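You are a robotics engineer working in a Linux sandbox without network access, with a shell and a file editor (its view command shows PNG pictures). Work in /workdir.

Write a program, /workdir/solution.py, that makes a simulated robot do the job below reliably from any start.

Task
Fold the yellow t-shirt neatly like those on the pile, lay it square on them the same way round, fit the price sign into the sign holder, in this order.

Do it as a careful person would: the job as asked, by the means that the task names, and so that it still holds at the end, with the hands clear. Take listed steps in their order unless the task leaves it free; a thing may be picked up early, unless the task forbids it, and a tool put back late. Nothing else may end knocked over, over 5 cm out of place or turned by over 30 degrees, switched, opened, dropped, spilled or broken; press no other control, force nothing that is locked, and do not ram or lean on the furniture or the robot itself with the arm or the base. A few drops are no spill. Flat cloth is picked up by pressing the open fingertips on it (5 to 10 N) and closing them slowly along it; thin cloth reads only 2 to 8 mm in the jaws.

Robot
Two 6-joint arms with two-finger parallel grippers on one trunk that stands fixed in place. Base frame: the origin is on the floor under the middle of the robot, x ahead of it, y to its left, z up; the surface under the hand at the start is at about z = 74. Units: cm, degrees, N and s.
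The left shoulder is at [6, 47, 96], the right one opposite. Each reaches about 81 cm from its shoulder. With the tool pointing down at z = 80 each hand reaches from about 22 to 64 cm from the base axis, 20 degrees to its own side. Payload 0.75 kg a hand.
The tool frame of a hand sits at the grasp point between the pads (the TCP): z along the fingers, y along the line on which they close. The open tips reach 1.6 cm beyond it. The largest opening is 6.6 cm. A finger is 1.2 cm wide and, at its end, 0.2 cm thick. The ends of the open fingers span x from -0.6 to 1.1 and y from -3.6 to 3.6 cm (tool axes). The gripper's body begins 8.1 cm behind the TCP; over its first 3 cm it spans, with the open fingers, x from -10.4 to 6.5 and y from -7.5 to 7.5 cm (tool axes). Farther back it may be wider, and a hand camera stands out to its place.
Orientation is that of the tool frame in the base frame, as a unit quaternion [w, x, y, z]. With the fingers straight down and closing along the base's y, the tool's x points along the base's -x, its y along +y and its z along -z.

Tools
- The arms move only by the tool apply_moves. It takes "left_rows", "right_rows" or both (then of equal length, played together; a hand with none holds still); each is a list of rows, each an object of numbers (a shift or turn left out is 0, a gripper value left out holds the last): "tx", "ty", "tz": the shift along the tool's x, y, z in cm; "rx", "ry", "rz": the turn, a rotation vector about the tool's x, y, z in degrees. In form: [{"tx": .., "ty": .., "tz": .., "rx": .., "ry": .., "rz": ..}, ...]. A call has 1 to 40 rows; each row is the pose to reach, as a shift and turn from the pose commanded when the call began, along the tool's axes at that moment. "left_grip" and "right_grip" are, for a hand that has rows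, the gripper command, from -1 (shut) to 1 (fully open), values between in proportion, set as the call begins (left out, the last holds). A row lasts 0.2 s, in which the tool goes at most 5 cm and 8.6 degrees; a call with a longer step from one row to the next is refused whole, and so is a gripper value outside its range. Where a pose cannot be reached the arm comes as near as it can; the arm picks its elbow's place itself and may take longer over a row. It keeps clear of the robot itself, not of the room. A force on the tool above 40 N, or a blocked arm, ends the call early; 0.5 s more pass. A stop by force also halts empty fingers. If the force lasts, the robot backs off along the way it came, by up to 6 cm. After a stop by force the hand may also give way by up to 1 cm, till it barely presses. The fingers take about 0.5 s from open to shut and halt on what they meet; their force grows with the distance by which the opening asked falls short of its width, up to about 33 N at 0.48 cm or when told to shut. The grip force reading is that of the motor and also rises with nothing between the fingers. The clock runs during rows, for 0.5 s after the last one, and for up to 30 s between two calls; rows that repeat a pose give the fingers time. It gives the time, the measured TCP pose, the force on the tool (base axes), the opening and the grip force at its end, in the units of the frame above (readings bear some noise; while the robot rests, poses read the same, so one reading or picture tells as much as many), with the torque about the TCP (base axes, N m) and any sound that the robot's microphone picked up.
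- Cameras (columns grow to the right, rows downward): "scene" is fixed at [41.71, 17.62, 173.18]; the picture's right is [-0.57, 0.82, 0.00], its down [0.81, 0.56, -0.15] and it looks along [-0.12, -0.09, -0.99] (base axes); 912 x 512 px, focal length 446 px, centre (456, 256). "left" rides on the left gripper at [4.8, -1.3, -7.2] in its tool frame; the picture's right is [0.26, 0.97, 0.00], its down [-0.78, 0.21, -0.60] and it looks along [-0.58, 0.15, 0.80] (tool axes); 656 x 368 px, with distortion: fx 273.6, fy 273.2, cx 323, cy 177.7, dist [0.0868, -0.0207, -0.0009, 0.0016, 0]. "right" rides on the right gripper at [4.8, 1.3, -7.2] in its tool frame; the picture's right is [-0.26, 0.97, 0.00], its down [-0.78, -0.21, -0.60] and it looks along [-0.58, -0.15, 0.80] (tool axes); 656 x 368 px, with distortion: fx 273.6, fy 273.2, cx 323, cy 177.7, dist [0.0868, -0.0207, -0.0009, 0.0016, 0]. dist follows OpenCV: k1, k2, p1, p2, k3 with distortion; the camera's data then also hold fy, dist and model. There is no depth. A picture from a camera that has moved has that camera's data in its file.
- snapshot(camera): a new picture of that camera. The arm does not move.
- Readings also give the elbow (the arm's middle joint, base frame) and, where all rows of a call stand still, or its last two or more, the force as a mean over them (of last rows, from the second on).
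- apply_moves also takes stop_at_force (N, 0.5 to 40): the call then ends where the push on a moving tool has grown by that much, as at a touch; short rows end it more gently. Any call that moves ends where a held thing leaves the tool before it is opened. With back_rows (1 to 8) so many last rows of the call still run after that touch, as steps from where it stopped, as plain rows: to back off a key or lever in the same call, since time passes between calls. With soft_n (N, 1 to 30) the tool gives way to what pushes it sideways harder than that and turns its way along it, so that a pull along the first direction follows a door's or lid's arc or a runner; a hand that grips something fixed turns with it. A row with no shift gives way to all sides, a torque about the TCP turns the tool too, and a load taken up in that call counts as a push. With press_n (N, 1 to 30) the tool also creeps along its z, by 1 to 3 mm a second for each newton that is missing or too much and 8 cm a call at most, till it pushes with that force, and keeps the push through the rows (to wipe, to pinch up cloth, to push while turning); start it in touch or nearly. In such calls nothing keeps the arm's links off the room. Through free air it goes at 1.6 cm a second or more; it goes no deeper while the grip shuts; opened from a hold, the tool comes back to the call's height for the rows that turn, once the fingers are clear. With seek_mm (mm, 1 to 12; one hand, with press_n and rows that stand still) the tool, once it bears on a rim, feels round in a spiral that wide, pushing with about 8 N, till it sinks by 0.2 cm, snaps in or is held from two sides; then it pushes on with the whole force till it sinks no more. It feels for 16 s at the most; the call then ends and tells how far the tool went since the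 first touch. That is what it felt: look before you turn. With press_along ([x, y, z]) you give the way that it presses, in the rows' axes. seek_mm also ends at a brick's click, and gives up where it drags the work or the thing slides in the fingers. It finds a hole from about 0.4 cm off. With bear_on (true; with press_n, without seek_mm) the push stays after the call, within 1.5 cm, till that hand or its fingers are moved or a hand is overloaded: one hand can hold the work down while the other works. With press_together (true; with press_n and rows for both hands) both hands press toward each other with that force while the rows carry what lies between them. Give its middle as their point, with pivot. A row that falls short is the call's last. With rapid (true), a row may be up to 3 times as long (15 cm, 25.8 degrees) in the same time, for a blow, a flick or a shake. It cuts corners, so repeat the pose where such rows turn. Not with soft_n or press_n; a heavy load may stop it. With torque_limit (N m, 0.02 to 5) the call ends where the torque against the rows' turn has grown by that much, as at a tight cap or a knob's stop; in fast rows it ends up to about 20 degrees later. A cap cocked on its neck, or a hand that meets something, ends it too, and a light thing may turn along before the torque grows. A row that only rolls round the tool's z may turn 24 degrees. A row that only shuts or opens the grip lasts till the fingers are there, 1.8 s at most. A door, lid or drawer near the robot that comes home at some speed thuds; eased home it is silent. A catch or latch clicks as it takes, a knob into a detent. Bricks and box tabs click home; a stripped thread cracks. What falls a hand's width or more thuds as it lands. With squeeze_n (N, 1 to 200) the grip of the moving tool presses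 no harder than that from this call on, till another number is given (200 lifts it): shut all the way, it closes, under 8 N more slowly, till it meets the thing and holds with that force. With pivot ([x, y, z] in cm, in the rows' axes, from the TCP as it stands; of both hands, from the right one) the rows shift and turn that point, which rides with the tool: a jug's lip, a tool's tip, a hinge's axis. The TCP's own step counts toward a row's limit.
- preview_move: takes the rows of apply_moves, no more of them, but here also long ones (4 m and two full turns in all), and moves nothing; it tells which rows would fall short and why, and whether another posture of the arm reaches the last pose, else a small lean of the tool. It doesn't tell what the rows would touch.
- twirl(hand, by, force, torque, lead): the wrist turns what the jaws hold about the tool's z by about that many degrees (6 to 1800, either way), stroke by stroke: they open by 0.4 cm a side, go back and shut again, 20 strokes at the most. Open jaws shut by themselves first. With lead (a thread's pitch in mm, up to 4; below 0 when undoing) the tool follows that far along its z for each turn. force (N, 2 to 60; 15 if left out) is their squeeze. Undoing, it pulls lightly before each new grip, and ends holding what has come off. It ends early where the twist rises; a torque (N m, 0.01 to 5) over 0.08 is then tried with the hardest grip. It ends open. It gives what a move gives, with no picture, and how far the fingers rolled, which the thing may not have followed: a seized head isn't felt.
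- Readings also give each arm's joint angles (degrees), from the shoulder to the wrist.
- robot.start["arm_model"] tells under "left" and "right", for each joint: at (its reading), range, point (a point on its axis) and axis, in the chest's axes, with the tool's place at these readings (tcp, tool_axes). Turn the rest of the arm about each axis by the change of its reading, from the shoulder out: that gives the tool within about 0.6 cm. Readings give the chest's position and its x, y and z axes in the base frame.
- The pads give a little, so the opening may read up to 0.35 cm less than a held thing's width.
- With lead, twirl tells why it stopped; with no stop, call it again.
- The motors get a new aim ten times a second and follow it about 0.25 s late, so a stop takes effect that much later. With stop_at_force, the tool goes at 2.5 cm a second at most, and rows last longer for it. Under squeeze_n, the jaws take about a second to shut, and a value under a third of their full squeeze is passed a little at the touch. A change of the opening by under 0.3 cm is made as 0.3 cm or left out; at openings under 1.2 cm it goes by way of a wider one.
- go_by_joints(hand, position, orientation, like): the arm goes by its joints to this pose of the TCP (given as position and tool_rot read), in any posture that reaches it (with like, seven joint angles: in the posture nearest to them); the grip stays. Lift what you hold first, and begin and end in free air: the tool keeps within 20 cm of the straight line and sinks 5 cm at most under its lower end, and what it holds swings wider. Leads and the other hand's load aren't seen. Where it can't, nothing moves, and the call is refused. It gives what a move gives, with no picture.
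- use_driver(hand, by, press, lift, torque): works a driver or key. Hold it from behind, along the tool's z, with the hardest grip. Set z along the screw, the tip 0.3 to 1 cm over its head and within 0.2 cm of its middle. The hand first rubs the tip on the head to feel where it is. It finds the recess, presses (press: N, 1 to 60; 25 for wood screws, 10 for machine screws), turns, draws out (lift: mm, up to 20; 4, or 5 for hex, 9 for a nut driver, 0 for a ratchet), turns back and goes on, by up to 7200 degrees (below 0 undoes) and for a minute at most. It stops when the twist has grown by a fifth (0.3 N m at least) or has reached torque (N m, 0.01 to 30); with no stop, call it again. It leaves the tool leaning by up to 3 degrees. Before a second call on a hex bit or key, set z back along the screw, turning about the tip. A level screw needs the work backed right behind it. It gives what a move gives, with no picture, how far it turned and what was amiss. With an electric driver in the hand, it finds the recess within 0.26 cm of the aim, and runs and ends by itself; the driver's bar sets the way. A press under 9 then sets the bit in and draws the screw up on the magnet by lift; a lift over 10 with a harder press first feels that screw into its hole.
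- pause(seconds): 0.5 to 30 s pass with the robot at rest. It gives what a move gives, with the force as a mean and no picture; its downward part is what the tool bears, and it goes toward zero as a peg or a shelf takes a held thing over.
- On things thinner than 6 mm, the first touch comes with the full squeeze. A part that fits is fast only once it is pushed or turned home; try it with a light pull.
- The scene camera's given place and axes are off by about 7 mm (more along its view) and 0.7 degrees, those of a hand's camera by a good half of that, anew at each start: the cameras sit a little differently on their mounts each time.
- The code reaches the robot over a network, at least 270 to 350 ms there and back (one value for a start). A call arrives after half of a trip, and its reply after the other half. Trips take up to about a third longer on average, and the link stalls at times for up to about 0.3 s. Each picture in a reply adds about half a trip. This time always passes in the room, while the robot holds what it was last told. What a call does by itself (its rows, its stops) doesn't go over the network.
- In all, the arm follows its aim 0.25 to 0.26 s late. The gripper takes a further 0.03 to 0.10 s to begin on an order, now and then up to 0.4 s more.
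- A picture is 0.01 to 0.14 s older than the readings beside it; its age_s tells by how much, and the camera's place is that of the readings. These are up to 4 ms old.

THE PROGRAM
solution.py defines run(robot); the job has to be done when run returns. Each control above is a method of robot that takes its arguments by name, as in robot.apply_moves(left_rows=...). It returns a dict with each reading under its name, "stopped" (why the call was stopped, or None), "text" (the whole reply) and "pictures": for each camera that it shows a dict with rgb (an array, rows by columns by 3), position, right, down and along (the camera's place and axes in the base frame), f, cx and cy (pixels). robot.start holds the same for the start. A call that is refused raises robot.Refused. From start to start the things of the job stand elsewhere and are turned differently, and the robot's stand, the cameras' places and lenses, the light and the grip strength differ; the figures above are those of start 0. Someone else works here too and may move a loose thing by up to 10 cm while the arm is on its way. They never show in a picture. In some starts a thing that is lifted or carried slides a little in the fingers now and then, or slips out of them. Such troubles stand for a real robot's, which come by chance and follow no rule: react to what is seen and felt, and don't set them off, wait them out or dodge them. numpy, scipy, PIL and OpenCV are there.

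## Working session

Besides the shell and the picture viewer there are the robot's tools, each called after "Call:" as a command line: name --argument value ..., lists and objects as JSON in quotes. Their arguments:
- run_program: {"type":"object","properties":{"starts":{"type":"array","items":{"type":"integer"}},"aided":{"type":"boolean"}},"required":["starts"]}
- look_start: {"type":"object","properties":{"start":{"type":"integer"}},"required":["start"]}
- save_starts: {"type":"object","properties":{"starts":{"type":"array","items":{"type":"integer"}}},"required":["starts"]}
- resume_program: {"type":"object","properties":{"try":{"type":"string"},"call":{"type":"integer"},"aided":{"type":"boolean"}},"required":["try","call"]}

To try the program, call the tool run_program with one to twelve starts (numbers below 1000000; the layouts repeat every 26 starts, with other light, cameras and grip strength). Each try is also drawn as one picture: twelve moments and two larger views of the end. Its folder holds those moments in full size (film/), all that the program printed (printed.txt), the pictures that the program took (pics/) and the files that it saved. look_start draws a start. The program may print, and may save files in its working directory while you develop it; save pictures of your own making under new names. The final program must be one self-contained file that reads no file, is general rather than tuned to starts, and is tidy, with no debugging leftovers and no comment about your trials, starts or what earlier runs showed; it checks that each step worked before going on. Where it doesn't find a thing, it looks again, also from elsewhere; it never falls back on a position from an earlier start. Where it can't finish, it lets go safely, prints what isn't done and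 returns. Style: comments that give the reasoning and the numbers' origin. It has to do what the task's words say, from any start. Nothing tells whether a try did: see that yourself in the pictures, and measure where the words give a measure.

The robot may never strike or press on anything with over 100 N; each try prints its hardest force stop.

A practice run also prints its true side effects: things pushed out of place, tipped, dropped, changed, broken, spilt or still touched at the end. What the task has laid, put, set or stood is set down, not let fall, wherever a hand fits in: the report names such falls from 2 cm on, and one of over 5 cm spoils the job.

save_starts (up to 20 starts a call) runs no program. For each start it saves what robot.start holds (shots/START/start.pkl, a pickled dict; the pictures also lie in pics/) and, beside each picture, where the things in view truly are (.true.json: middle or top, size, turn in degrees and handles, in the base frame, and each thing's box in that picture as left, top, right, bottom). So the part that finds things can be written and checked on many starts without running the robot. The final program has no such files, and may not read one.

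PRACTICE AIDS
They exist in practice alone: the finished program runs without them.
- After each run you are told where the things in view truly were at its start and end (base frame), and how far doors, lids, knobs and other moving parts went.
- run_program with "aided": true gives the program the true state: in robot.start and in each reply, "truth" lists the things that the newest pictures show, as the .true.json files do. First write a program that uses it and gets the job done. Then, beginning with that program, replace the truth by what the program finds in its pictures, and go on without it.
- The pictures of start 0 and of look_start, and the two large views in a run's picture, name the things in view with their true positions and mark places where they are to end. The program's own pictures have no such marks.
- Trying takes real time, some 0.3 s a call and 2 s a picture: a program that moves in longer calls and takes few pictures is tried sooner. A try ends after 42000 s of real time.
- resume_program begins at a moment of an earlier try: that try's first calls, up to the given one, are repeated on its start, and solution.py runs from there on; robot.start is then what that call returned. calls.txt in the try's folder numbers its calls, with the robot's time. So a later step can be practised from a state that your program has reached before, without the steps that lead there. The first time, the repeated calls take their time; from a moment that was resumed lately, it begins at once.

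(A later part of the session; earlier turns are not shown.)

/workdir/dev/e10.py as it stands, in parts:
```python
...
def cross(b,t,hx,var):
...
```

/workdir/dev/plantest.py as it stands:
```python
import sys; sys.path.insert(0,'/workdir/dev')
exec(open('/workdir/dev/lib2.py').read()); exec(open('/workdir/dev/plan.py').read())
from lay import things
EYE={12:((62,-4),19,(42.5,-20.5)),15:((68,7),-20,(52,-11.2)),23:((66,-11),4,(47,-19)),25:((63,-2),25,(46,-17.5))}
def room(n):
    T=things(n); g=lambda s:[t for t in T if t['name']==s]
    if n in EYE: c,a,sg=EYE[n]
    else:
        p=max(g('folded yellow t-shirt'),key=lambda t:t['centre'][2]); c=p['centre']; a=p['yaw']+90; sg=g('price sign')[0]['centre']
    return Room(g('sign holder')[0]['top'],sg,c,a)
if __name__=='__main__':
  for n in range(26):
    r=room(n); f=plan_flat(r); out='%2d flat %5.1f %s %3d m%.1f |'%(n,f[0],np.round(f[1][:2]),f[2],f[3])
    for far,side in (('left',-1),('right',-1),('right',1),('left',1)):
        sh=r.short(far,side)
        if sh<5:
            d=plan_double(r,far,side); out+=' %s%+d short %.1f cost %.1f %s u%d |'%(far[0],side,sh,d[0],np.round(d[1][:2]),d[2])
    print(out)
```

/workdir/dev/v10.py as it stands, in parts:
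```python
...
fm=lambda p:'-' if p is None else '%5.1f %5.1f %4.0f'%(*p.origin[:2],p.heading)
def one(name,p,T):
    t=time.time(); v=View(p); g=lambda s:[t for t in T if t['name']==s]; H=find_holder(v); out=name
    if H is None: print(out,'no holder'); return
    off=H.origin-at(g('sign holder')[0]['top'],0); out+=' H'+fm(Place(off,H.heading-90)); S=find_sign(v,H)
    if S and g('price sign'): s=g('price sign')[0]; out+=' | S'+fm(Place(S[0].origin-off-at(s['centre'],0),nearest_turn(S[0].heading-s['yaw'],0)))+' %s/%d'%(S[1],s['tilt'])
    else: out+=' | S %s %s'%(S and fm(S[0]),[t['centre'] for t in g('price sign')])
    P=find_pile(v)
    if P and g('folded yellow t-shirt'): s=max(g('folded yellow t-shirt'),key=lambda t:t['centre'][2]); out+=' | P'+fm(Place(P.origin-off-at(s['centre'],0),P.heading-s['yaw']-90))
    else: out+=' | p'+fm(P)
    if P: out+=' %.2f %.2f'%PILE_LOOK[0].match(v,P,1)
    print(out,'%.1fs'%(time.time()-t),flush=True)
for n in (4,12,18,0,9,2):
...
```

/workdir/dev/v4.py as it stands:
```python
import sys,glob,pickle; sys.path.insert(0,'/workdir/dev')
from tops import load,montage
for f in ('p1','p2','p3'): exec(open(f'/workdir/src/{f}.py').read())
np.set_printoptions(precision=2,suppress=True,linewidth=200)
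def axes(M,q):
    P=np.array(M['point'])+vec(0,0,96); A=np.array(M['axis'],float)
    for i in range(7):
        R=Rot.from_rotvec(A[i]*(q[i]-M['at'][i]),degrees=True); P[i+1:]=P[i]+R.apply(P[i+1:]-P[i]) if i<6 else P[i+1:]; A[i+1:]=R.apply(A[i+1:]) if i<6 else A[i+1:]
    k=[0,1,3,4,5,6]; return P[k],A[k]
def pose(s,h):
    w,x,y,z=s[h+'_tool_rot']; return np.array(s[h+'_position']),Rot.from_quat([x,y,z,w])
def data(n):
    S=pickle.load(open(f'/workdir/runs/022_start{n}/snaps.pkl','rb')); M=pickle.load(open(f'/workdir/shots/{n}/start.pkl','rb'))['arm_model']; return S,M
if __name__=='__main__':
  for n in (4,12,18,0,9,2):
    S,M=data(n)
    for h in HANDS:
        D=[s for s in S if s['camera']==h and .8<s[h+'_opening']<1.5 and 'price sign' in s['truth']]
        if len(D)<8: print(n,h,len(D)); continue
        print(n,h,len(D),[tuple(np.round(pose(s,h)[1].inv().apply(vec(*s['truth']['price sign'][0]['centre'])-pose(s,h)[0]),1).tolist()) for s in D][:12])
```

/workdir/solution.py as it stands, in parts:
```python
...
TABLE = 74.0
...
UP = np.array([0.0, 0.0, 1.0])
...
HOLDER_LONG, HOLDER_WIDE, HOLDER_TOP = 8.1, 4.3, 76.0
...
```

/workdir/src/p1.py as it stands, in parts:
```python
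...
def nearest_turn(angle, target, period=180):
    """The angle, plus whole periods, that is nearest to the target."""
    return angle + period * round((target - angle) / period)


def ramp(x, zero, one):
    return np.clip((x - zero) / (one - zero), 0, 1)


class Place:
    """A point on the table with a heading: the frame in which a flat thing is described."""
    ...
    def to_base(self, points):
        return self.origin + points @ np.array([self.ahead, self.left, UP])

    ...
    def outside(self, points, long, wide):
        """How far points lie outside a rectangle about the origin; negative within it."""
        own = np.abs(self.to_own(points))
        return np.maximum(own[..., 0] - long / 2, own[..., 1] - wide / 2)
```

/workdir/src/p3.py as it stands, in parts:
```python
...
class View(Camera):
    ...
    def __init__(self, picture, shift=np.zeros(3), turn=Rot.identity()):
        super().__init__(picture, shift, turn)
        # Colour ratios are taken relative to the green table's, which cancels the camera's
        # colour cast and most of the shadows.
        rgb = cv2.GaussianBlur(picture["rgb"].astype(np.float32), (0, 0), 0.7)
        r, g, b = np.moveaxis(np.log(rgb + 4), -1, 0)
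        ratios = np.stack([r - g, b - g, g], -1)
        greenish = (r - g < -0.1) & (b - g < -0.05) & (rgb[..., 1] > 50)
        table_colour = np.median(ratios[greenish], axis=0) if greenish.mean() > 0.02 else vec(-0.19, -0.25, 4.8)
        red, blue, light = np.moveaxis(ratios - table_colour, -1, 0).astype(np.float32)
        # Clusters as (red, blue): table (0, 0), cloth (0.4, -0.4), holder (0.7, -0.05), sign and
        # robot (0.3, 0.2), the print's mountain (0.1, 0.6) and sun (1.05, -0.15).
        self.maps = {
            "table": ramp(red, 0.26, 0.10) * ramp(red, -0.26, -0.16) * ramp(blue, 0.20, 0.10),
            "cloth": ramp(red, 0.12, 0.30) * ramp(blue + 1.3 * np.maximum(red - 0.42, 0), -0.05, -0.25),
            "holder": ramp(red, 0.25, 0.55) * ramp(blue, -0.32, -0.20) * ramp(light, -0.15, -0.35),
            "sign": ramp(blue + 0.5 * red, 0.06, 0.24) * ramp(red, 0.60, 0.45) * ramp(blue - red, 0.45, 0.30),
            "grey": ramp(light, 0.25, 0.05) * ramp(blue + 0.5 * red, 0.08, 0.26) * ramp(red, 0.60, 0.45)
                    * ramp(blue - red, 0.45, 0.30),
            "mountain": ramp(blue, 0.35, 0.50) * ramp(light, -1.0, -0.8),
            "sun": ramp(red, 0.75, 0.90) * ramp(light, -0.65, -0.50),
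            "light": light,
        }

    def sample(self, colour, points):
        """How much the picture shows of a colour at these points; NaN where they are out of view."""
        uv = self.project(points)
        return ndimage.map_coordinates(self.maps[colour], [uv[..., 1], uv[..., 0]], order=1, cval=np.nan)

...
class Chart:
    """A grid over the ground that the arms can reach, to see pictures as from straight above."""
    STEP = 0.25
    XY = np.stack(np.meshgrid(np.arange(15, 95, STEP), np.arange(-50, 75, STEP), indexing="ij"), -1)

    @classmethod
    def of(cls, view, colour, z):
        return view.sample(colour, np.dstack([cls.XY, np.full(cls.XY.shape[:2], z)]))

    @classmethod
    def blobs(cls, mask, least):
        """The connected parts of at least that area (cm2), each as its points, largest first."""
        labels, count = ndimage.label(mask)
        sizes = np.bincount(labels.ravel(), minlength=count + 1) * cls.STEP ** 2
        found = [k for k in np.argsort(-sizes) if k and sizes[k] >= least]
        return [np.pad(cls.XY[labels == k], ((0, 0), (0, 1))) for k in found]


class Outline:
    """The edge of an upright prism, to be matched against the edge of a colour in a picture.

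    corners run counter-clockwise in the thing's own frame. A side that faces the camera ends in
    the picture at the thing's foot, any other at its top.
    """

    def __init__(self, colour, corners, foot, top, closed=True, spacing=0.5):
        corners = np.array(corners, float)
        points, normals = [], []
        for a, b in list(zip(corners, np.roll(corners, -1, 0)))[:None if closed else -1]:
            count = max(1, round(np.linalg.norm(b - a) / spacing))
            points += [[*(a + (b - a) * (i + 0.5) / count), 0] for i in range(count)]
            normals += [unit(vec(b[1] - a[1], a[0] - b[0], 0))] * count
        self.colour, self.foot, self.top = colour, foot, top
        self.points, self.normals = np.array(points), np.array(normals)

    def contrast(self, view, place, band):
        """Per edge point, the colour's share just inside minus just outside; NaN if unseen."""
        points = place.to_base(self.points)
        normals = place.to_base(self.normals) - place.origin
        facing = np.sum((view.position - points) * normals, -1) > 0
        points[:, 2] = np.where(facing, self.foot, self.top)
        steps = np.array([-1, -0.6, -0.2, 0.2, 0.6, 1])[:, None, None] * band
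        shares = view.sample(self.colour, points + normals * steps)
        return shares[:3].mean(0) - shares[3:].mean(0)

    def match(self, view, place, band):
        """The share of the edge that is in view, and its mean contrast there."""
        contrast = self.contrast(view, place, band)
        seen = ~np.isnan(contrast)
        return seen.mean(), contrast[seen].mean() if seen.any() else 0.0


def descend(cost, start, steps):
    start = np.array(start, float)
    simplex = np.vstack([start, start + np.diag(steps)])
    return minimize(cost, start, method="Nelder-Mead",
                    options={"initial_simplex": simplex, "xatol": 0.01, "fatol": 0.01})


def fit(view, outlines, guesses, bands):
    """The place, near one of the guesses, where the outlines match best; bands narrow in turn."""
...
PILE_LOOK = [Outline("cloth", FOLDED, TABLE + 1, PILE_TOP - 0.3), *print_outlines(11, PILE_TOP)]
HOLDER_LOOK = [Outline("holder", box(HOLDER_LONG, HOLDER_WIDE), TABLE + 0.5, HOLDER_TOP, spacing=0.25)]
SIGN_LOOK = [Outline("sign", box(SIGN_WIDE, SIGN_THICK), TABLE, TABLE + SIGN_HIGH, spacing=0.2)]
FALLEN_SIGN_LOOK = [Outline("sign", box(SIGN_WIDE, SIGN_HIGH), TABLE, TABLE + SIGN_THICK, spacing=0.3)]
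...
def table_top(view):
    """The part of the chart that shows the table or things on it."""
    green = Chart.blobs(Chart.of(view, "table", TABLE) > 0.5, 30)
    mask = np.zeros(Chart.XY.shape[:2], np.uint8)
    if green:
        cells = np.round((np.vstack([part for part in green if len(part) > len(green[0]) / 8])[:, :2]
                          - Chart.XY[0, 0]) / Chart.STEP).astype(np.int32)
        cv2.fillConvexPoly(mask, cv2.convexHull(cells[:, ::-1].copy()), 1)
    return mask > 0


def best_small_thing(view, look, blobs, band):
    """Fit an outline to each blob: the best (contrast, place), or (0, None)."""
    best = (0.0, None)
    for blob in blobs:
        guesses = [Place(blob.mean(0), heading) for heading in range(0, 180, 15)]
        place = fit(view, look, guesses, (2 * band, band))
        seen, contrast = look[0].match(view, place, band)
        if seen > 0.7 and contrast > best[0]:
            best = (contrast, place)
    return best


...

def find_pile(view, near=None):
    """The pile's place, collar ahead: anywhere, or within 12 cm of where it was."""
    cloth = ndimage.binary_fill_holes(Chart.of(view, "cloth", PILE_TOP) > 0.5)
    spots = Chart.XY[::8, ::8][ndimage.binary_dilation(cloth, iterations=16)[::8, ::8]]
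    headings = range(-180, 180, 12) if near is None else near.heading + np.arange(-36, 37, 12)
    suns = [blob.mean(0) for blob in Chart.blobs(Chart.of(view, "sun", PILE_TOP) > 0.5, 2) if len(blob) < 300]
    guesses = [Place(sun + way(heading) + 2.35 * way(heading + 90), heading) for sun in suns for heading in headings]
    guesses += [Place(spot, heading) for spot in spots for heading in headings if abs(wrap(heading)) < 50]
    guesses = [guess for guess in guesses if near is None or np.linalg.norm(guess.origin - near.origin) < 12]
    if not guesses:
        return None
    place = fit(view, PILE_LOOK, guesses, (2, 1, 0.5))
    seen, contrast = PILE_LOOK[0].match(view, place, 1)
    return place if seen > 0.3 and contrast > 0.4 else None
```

View /workdir/view/a.jpg

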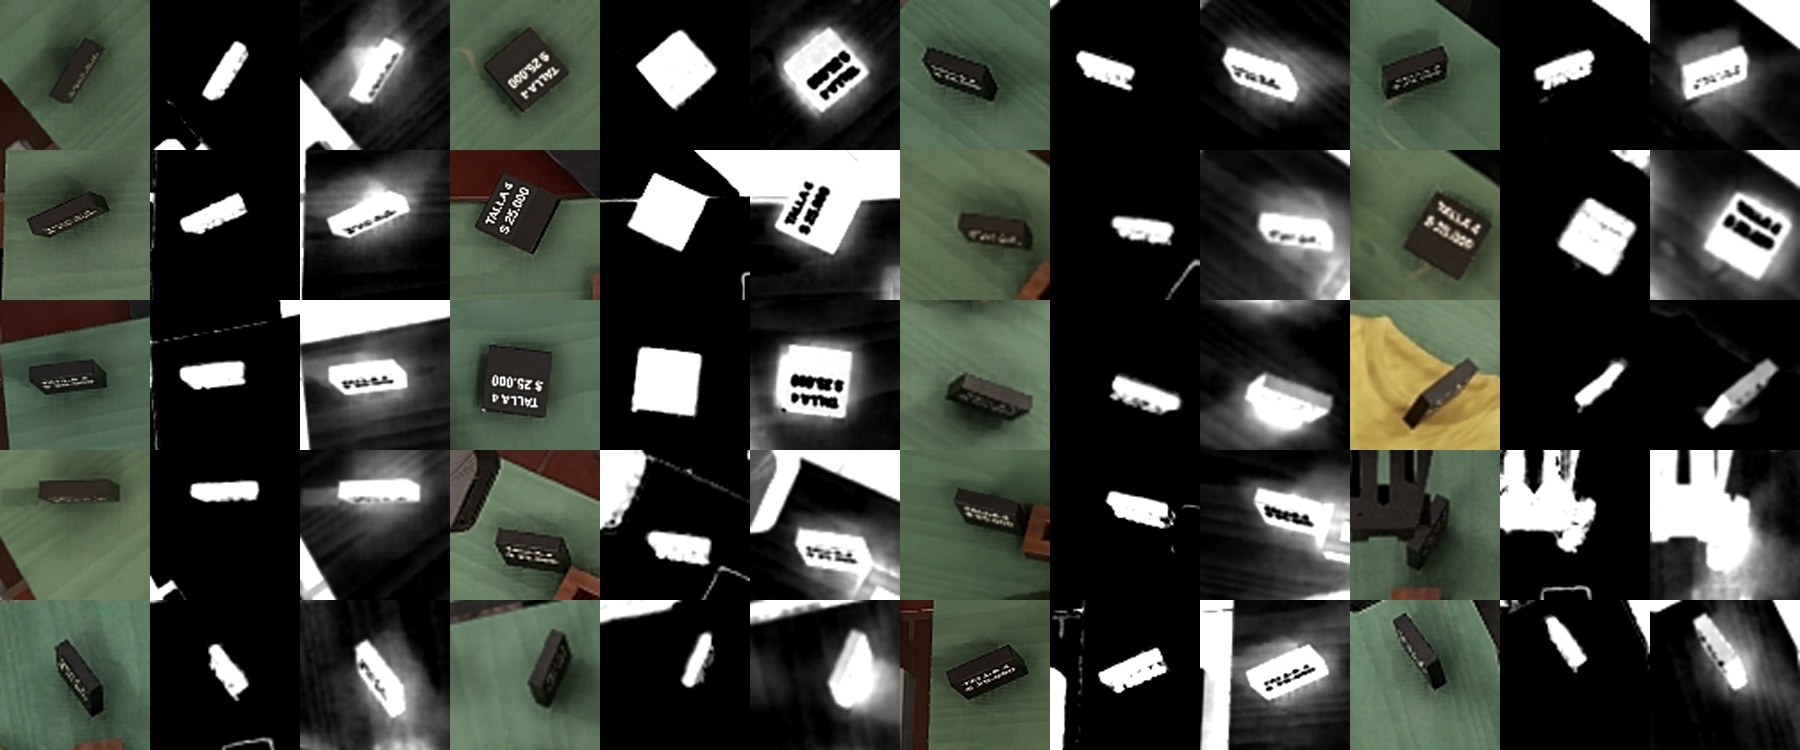

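```bash
cd /workdir && python3 - <<'EOF'
s=open('src/p3.py').read()
s=s.replace('''            "sign": ramp(blue + 0.5 * red, 0.06, 0.24) * ramp(red, 0.60, 0.45) * ramp(blue - red, 0.45, 0.30),
            "grey": ramp(light, 0.25, 0.05) * ramp(blue + 0.5 * red, 0.08, 0.26) * ramp(red, 0.60, 0.45)
                    * ramp(blue - red, 0.45, 0.30),
''','''            "grey": neutral * ramp(light, 0.25, 0.05),
            "sign": np.maximum(neutral, ramp(light, -0.55, -0.85) * ramp(red, 0.50, 0.35) * ramp(blue, -0.2, -0.1)),
''')
s=s.replace('''        self.maps = {''','''        neutral = ramp(blue + 0.5 * red, 0.08, 0.26) * ramp(red, 0.60, 0.45) * ramp(blue - red, 0.45, 0.30)
        self.maps = {''')
a=s.index('    def contrast(self'); b=s.index('    def match(self')
s=s[:a]+'''    def edge(self, view, place):
        """Points along the edge as the camera sees it, and the outward directions there."""
        points = place.to_base(self.points)
        normals = place.to_base(self.normals) - place.origin
        points[:, 2] = np.where(np.sum((view.position - points) * normals, -1) > 0, self.foot, self.top)
        return points, normals

    def contrast(self, view, place, band):
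        """Per edge point, the colour's share just inside minus just outside; NaN if unseen."""
        points, normals = self.edge(view, place)
        steps = np.array([-1, -0.6, -0.2, 0.2, 0.6, 1])[:, None, None] * band
        shares = view.sample(self.colour, points + normals * steps)
        return shares[:3].mean(0) - shares[3:].mean(0)

'''+s[b:]
s=s.replace('''def descend(''','''class Block(Outline):
    """The outline of a small box, whose upright edges are a large part of what is seen."""

    def edge(self, view, place):
        rays = np.vstack([place.to_base(self.corners + UP * z) for z in (self.foot, self.top)]) - view.position
        level = view.position + rays * (self.top - view.position[2]) / rays[:, 2:]
        hull = level[cv2.convexHull(level[:, :2].astype(np.float32), returnPoints=False).ravel()]
        sides = np.roll(hull, -1, 0) - hull
        lengths = np.linalg.norm(sides, axis=1)
        along = (np.arange(len(self.points)) + 0.5) / len(self.points) * lengths.sum()
        side = np.searchsorted(np.cumsum(lengths), along)
        ahead = sides[side] / lengths[side, None]
        return hull[side] + ahead * (along - (np.cumsum(lengths) - lengths)[side])[:, None], np.cross(ahead, UP)


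def descend(''')
s=s.replace("        self.points, self.normals = np.array(points), np.array(normals)\n","        self.corners, self.points, self.normals = np.pad(corners, ((0, 0), (0, 1))), np.array(points), np.array(normals)\n")
s=s.replace('HOLDER_LOOK = [Outline(','HOLDER_LOOK = [Block(').replace('SIGN_LOOK = [Outline(','SIGN_LOOK = [Block(')
a=s.index('def best_small_thing'); b=s.index('def find_pile')
s=s[:a]+'''def best_small_thing(view, looks, blobs, band):
    """Fit each look to each blob. Gives the place and look that stand out best, or None."""
    found = []
    for blob in blobs:
        for look in looks:
            place = fit(view, look, [Place(blob.mean(0), heading) for heading in range(0, 180, 15)], (2 * band, band))
            seen, contrast = look[0].match(view, place, band)
            points, normals = look[0].edge(view, place)
            if seen > 0.7 and contrast > 0.5:
                found.append((contrast + 0.3 * np.nanmean(view.sample("table", points + normals)), place, look))
    return max(found, key=lambda option: option[0])[1:] if found else None


def find_holder(view):
    brown = ndimage.binary_opening(Chart.of(view, "holder", HOLDER_TOP) > 0.5) & table_top(view)
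    blobs = [blob for blob in Chart.blobs(brown, 8) if len(blob) * Chart.STEP ** 2 < 70]
    found = best_small_thing(view, [HOLDER_LOOK], blobs, 0.4)
    return found and Place(found[0].origin, nearest_turn(found[0].heading, 90))


def find_sign(view, holder):
    """The sign's place and whether it stands; None if it isn't seen."""
    dark = (Chart.of(view, "sign", TABLE + 2.5) > 0.5) & ndimage.binary_erosion(table_top(view), iterations=2)
    dark &= holder.outside(Chart.POINTS, HOLDER_LONG, HOLDER_WIDE) > 0
    blobs = [blob for blob in Chart.blobs(ndimage.binary_opening(dark), 2.5) if len(blob) * Chart.STEP ** 2 < 45]
    found = best_small_thing(view, [SIGN_LOOK, FALLEN_SIGN_LOOK], blobs, 0.35)
    return found and (found[0], found[1] is SIGN_LOOK)


'''+s[b:]
a=s.index('    XY = np.stack'); b=s.index('class Outline')
s=s[:a]+'''    POINTS = np.stack(np.meshgrid(np.arange(15, 95, STEP), np.arange(-50, 75, STEP), 0.0, indexing="ij"), -1)[:, :, 0]

    @classmethod
    def of(cls, view, colour, z):
        return view.sample(colour, cls.POINTS + UP * z)

    @classmethod
    def cells(cls, points):
        cells = np.round((points - cls.POINTS[0, 0])[..., :2] / cls.STEP).astype(np.int32)
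        return np.clip(cells, 0, np.array(cls.POINTS.shape[:2], np.int32) - 1)

    @classmethod
    def blobs(cls, mask, least):
        """The connected parts of at least that area (cm2), each as its points, largest first."""
        labels, count = ndimage.label(mask)
        sizes = np.bincount(labels.ravel(), minlength=count + 1) * cls.STEP ** 2
        return [cls.POINTS[labels == k] for k in np.argsort(-sizes) if k and sizes[k] >= least]


'''+s[b:]
s=s.replace('''        cells = np.round((np.vstack([part for part in green if len(part) > len(green[0]) / 8])[:, :2]
                          - Chart.XY[0, 0]) / Chart.STEP).astype(np.int32)
''','''        cells = Chart.cells(np.vstack([part for part in green if len(part) > len(green[0]) / 8]))
''').replace("Chart.XY.shape","Chart.POINTS.shape").replace("Chart.XY[::8","Chart.POINTS[::8")
open('src/p3.py','w').write(s)
s=open('dev/v10.py').read()
s=s.replace("    P=find_pile(v)\n","    if S: out+=' c%.2f'%(SIGN_LOOK if S[1] else FALLEN_SIGN_LOOK)[0].match(v,S[0],.35)[1]\n    P=None\n").replace("else: out+=' | p'+fm(P)","").replace(",'%.1fs'%(time.time()-t)","")
open('dev/v10.py','w').write(s)
EOF
cd dev; timeout 560 python3 v10.py | paste - -
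```

```text
r 4 H -0.4   0.3    0 | S  0.1   0.0    0 True/0 c0.60	r 4 H -0.5   0.3    0 | S -0.1  -0.0   90 False/90 c0.66
r12 H  0.5  -1.2   -1 | S  0.2   0.3    2 True/0 c0.68	r12 H  0.5  -1.3   -1 | S -0.1   0.3    0 True/0 c0.57
r18 H -1.2  -0.6   -0 | S  0.3   0.1    1 True/0 c0.57	r18 H -1.2  -0.6   -0 | S  0.2  -0.2   89 False/90 c0.83
r 0 H -0.5   1.3   -1 | S -0.1   0.2    0 True/0 c0.50	r 0 H -0.5   1.3   -1 | S  0.1   0.2   90 False/90 c0.67
r 9 H  0.1  -0.7   -2 | S -0.1   0.1   -0 True/0 c0.83	r 9 H  0.1  -0.7   -2 | S  0.1  -0.2    0 False/90 c0.68
r 2 H -0.7  -1.1   -2 | S None [[37.7, -30.6, 76.5]]	r 2 H -0.7  -1.1   -2 | S None [[60.7, -20.8, 80.7]]
 0 H -0.5   1.3   -1 | S -0.1   0.2   -0 True/0 c0.51	 1 no holder
 2 H -0.7  -1.1   -2 | S None [[37.7, -30.6, 76.5]]	 3 H  0.0   0.5    0 | S  0.0   0.0   -0 True/0 c0.54
 4 H -0.4   0.3    2 | S  0.1   0.1    0 True/0 c0.60	 5 H -2.0   1.5    0 | S -0.0  -0.0   -0 True/0 c0.72
 6 H  1.4   1.4   -0 | S None [[36.8, -11.0, 76.5]]	 7 H -0.6  -0.5   -1 | S None [[34.3, -19.8, 76.5]]
 8 H -0.5   1.2   -0 | S -0.1   0.0    1 True/0 c0.57	 9 H  0.1  -0.7   -1 | S None [[34.7, -17.1, 76.5]]
10 H -1.3   0.8   -0 | S -0.1   0.2    2 True/0 c0.52	11 H -0.1  -0.5   -1 | S None [[38.1, -16.8, 76.5]]
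12 H  0.5  -1.2   -1 | S  0.2   0.3    2 True/0 c0.70	13 H -0.4   0.3   -0 | S -0.0   0.2    1 True/0 c0.54
14 H -0.1  -1.1    0 | S -0.1  -0.3    0 True/0 c0.68	15 H  0.7  -0.0    0 | S  0.1   0.0    0 True/0 c0.56
16 H -0.3   0.4   -1 | S None [[32.4, -7.5, 76.5]]	17 H -1.3   0.3   -0 | S  0.0   0.2    1 True/0 c0.57
18 H -1.2  -0.6   -0 | S  0.3   0.1    1 True/0 c0.59	19 H -0.4   2.0   -2 | S None [[34.6, -15.6, 76.5]]
20 H  1.4  -0.8   -1 | S  0.1  -0.2   -2 True/0 c0.52	21 H -0.1  -0.0   -0 | S -0.0   0.5    3 True/0 c0.69
22 H  0.8  -0.3    1 | S None [[34.7, -16.5, 76.5]]	23 H  0.9  -0.7    1 | S None [[46.4, -18.3, 76.5]]
24 H -1.9  -0.2   -1 | S None [[44.4, -10.8, 76.5]]	25 H -0.2   0.7    0 | S  0.0   0.2    1 True/0 c0.58
26 H -1.9   0.9    0 | S None [[32.0, -7.2, 76.5]]	27 H  0.2  -0.7   -0 | S None [[40.5, -13.0, 76.5]]
28 H  1.4  -0.5   -0 | S  0.1   0.0    1 True/0 c0.71	29 H -0.5   0.6   -0 | S  0.1   0.1   -1 True/0 c0.62
30 H  1.6  -0.4    1 | S  0.1   0.4    1 True/0 c0.57	31 H -0.2   0.4   -0 | S -0.2   0.2    4 True/0 c0.59
32 H  0.1  -0.7    0 | S None [[36.8, -11.0, 76.5]]	33 H -0.9  -0.6   -1 | S  0.1   0.4    5 True/0 c0.51
34 H -0.2   0.0   -1 | S None [[31.2, -22.5, 76.5]]	35 no holder
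36 H -0.4   0.8   -0 | S None [[38.0, -10.9, 76.5]]	37 H  0.2   0.2   -0 | S None [[38.1, -16.8, 76.5]]
38 H -0.0  -2.3   -2 | S -0.1   0.0    1 True/0 c0.58	39 H  1.2   0.2   -0 | S None [[45.5, -14.4, 76.5]]
40 H  0.2  -1.3   -1 | S None [[39.0, -18.4, 76.5]]	41 no holder
42 H -0.4  -0.6   -0 | S None [[32.4, -7.5, 76.5]]	43 H  0.3   0.2   -1 | S -0.1   0.1   -1 True/0 c0.63
44 H -0.3  -2.4   -0 | S  0.2   0.1    2 True/0 c0.69	45 no holder
```

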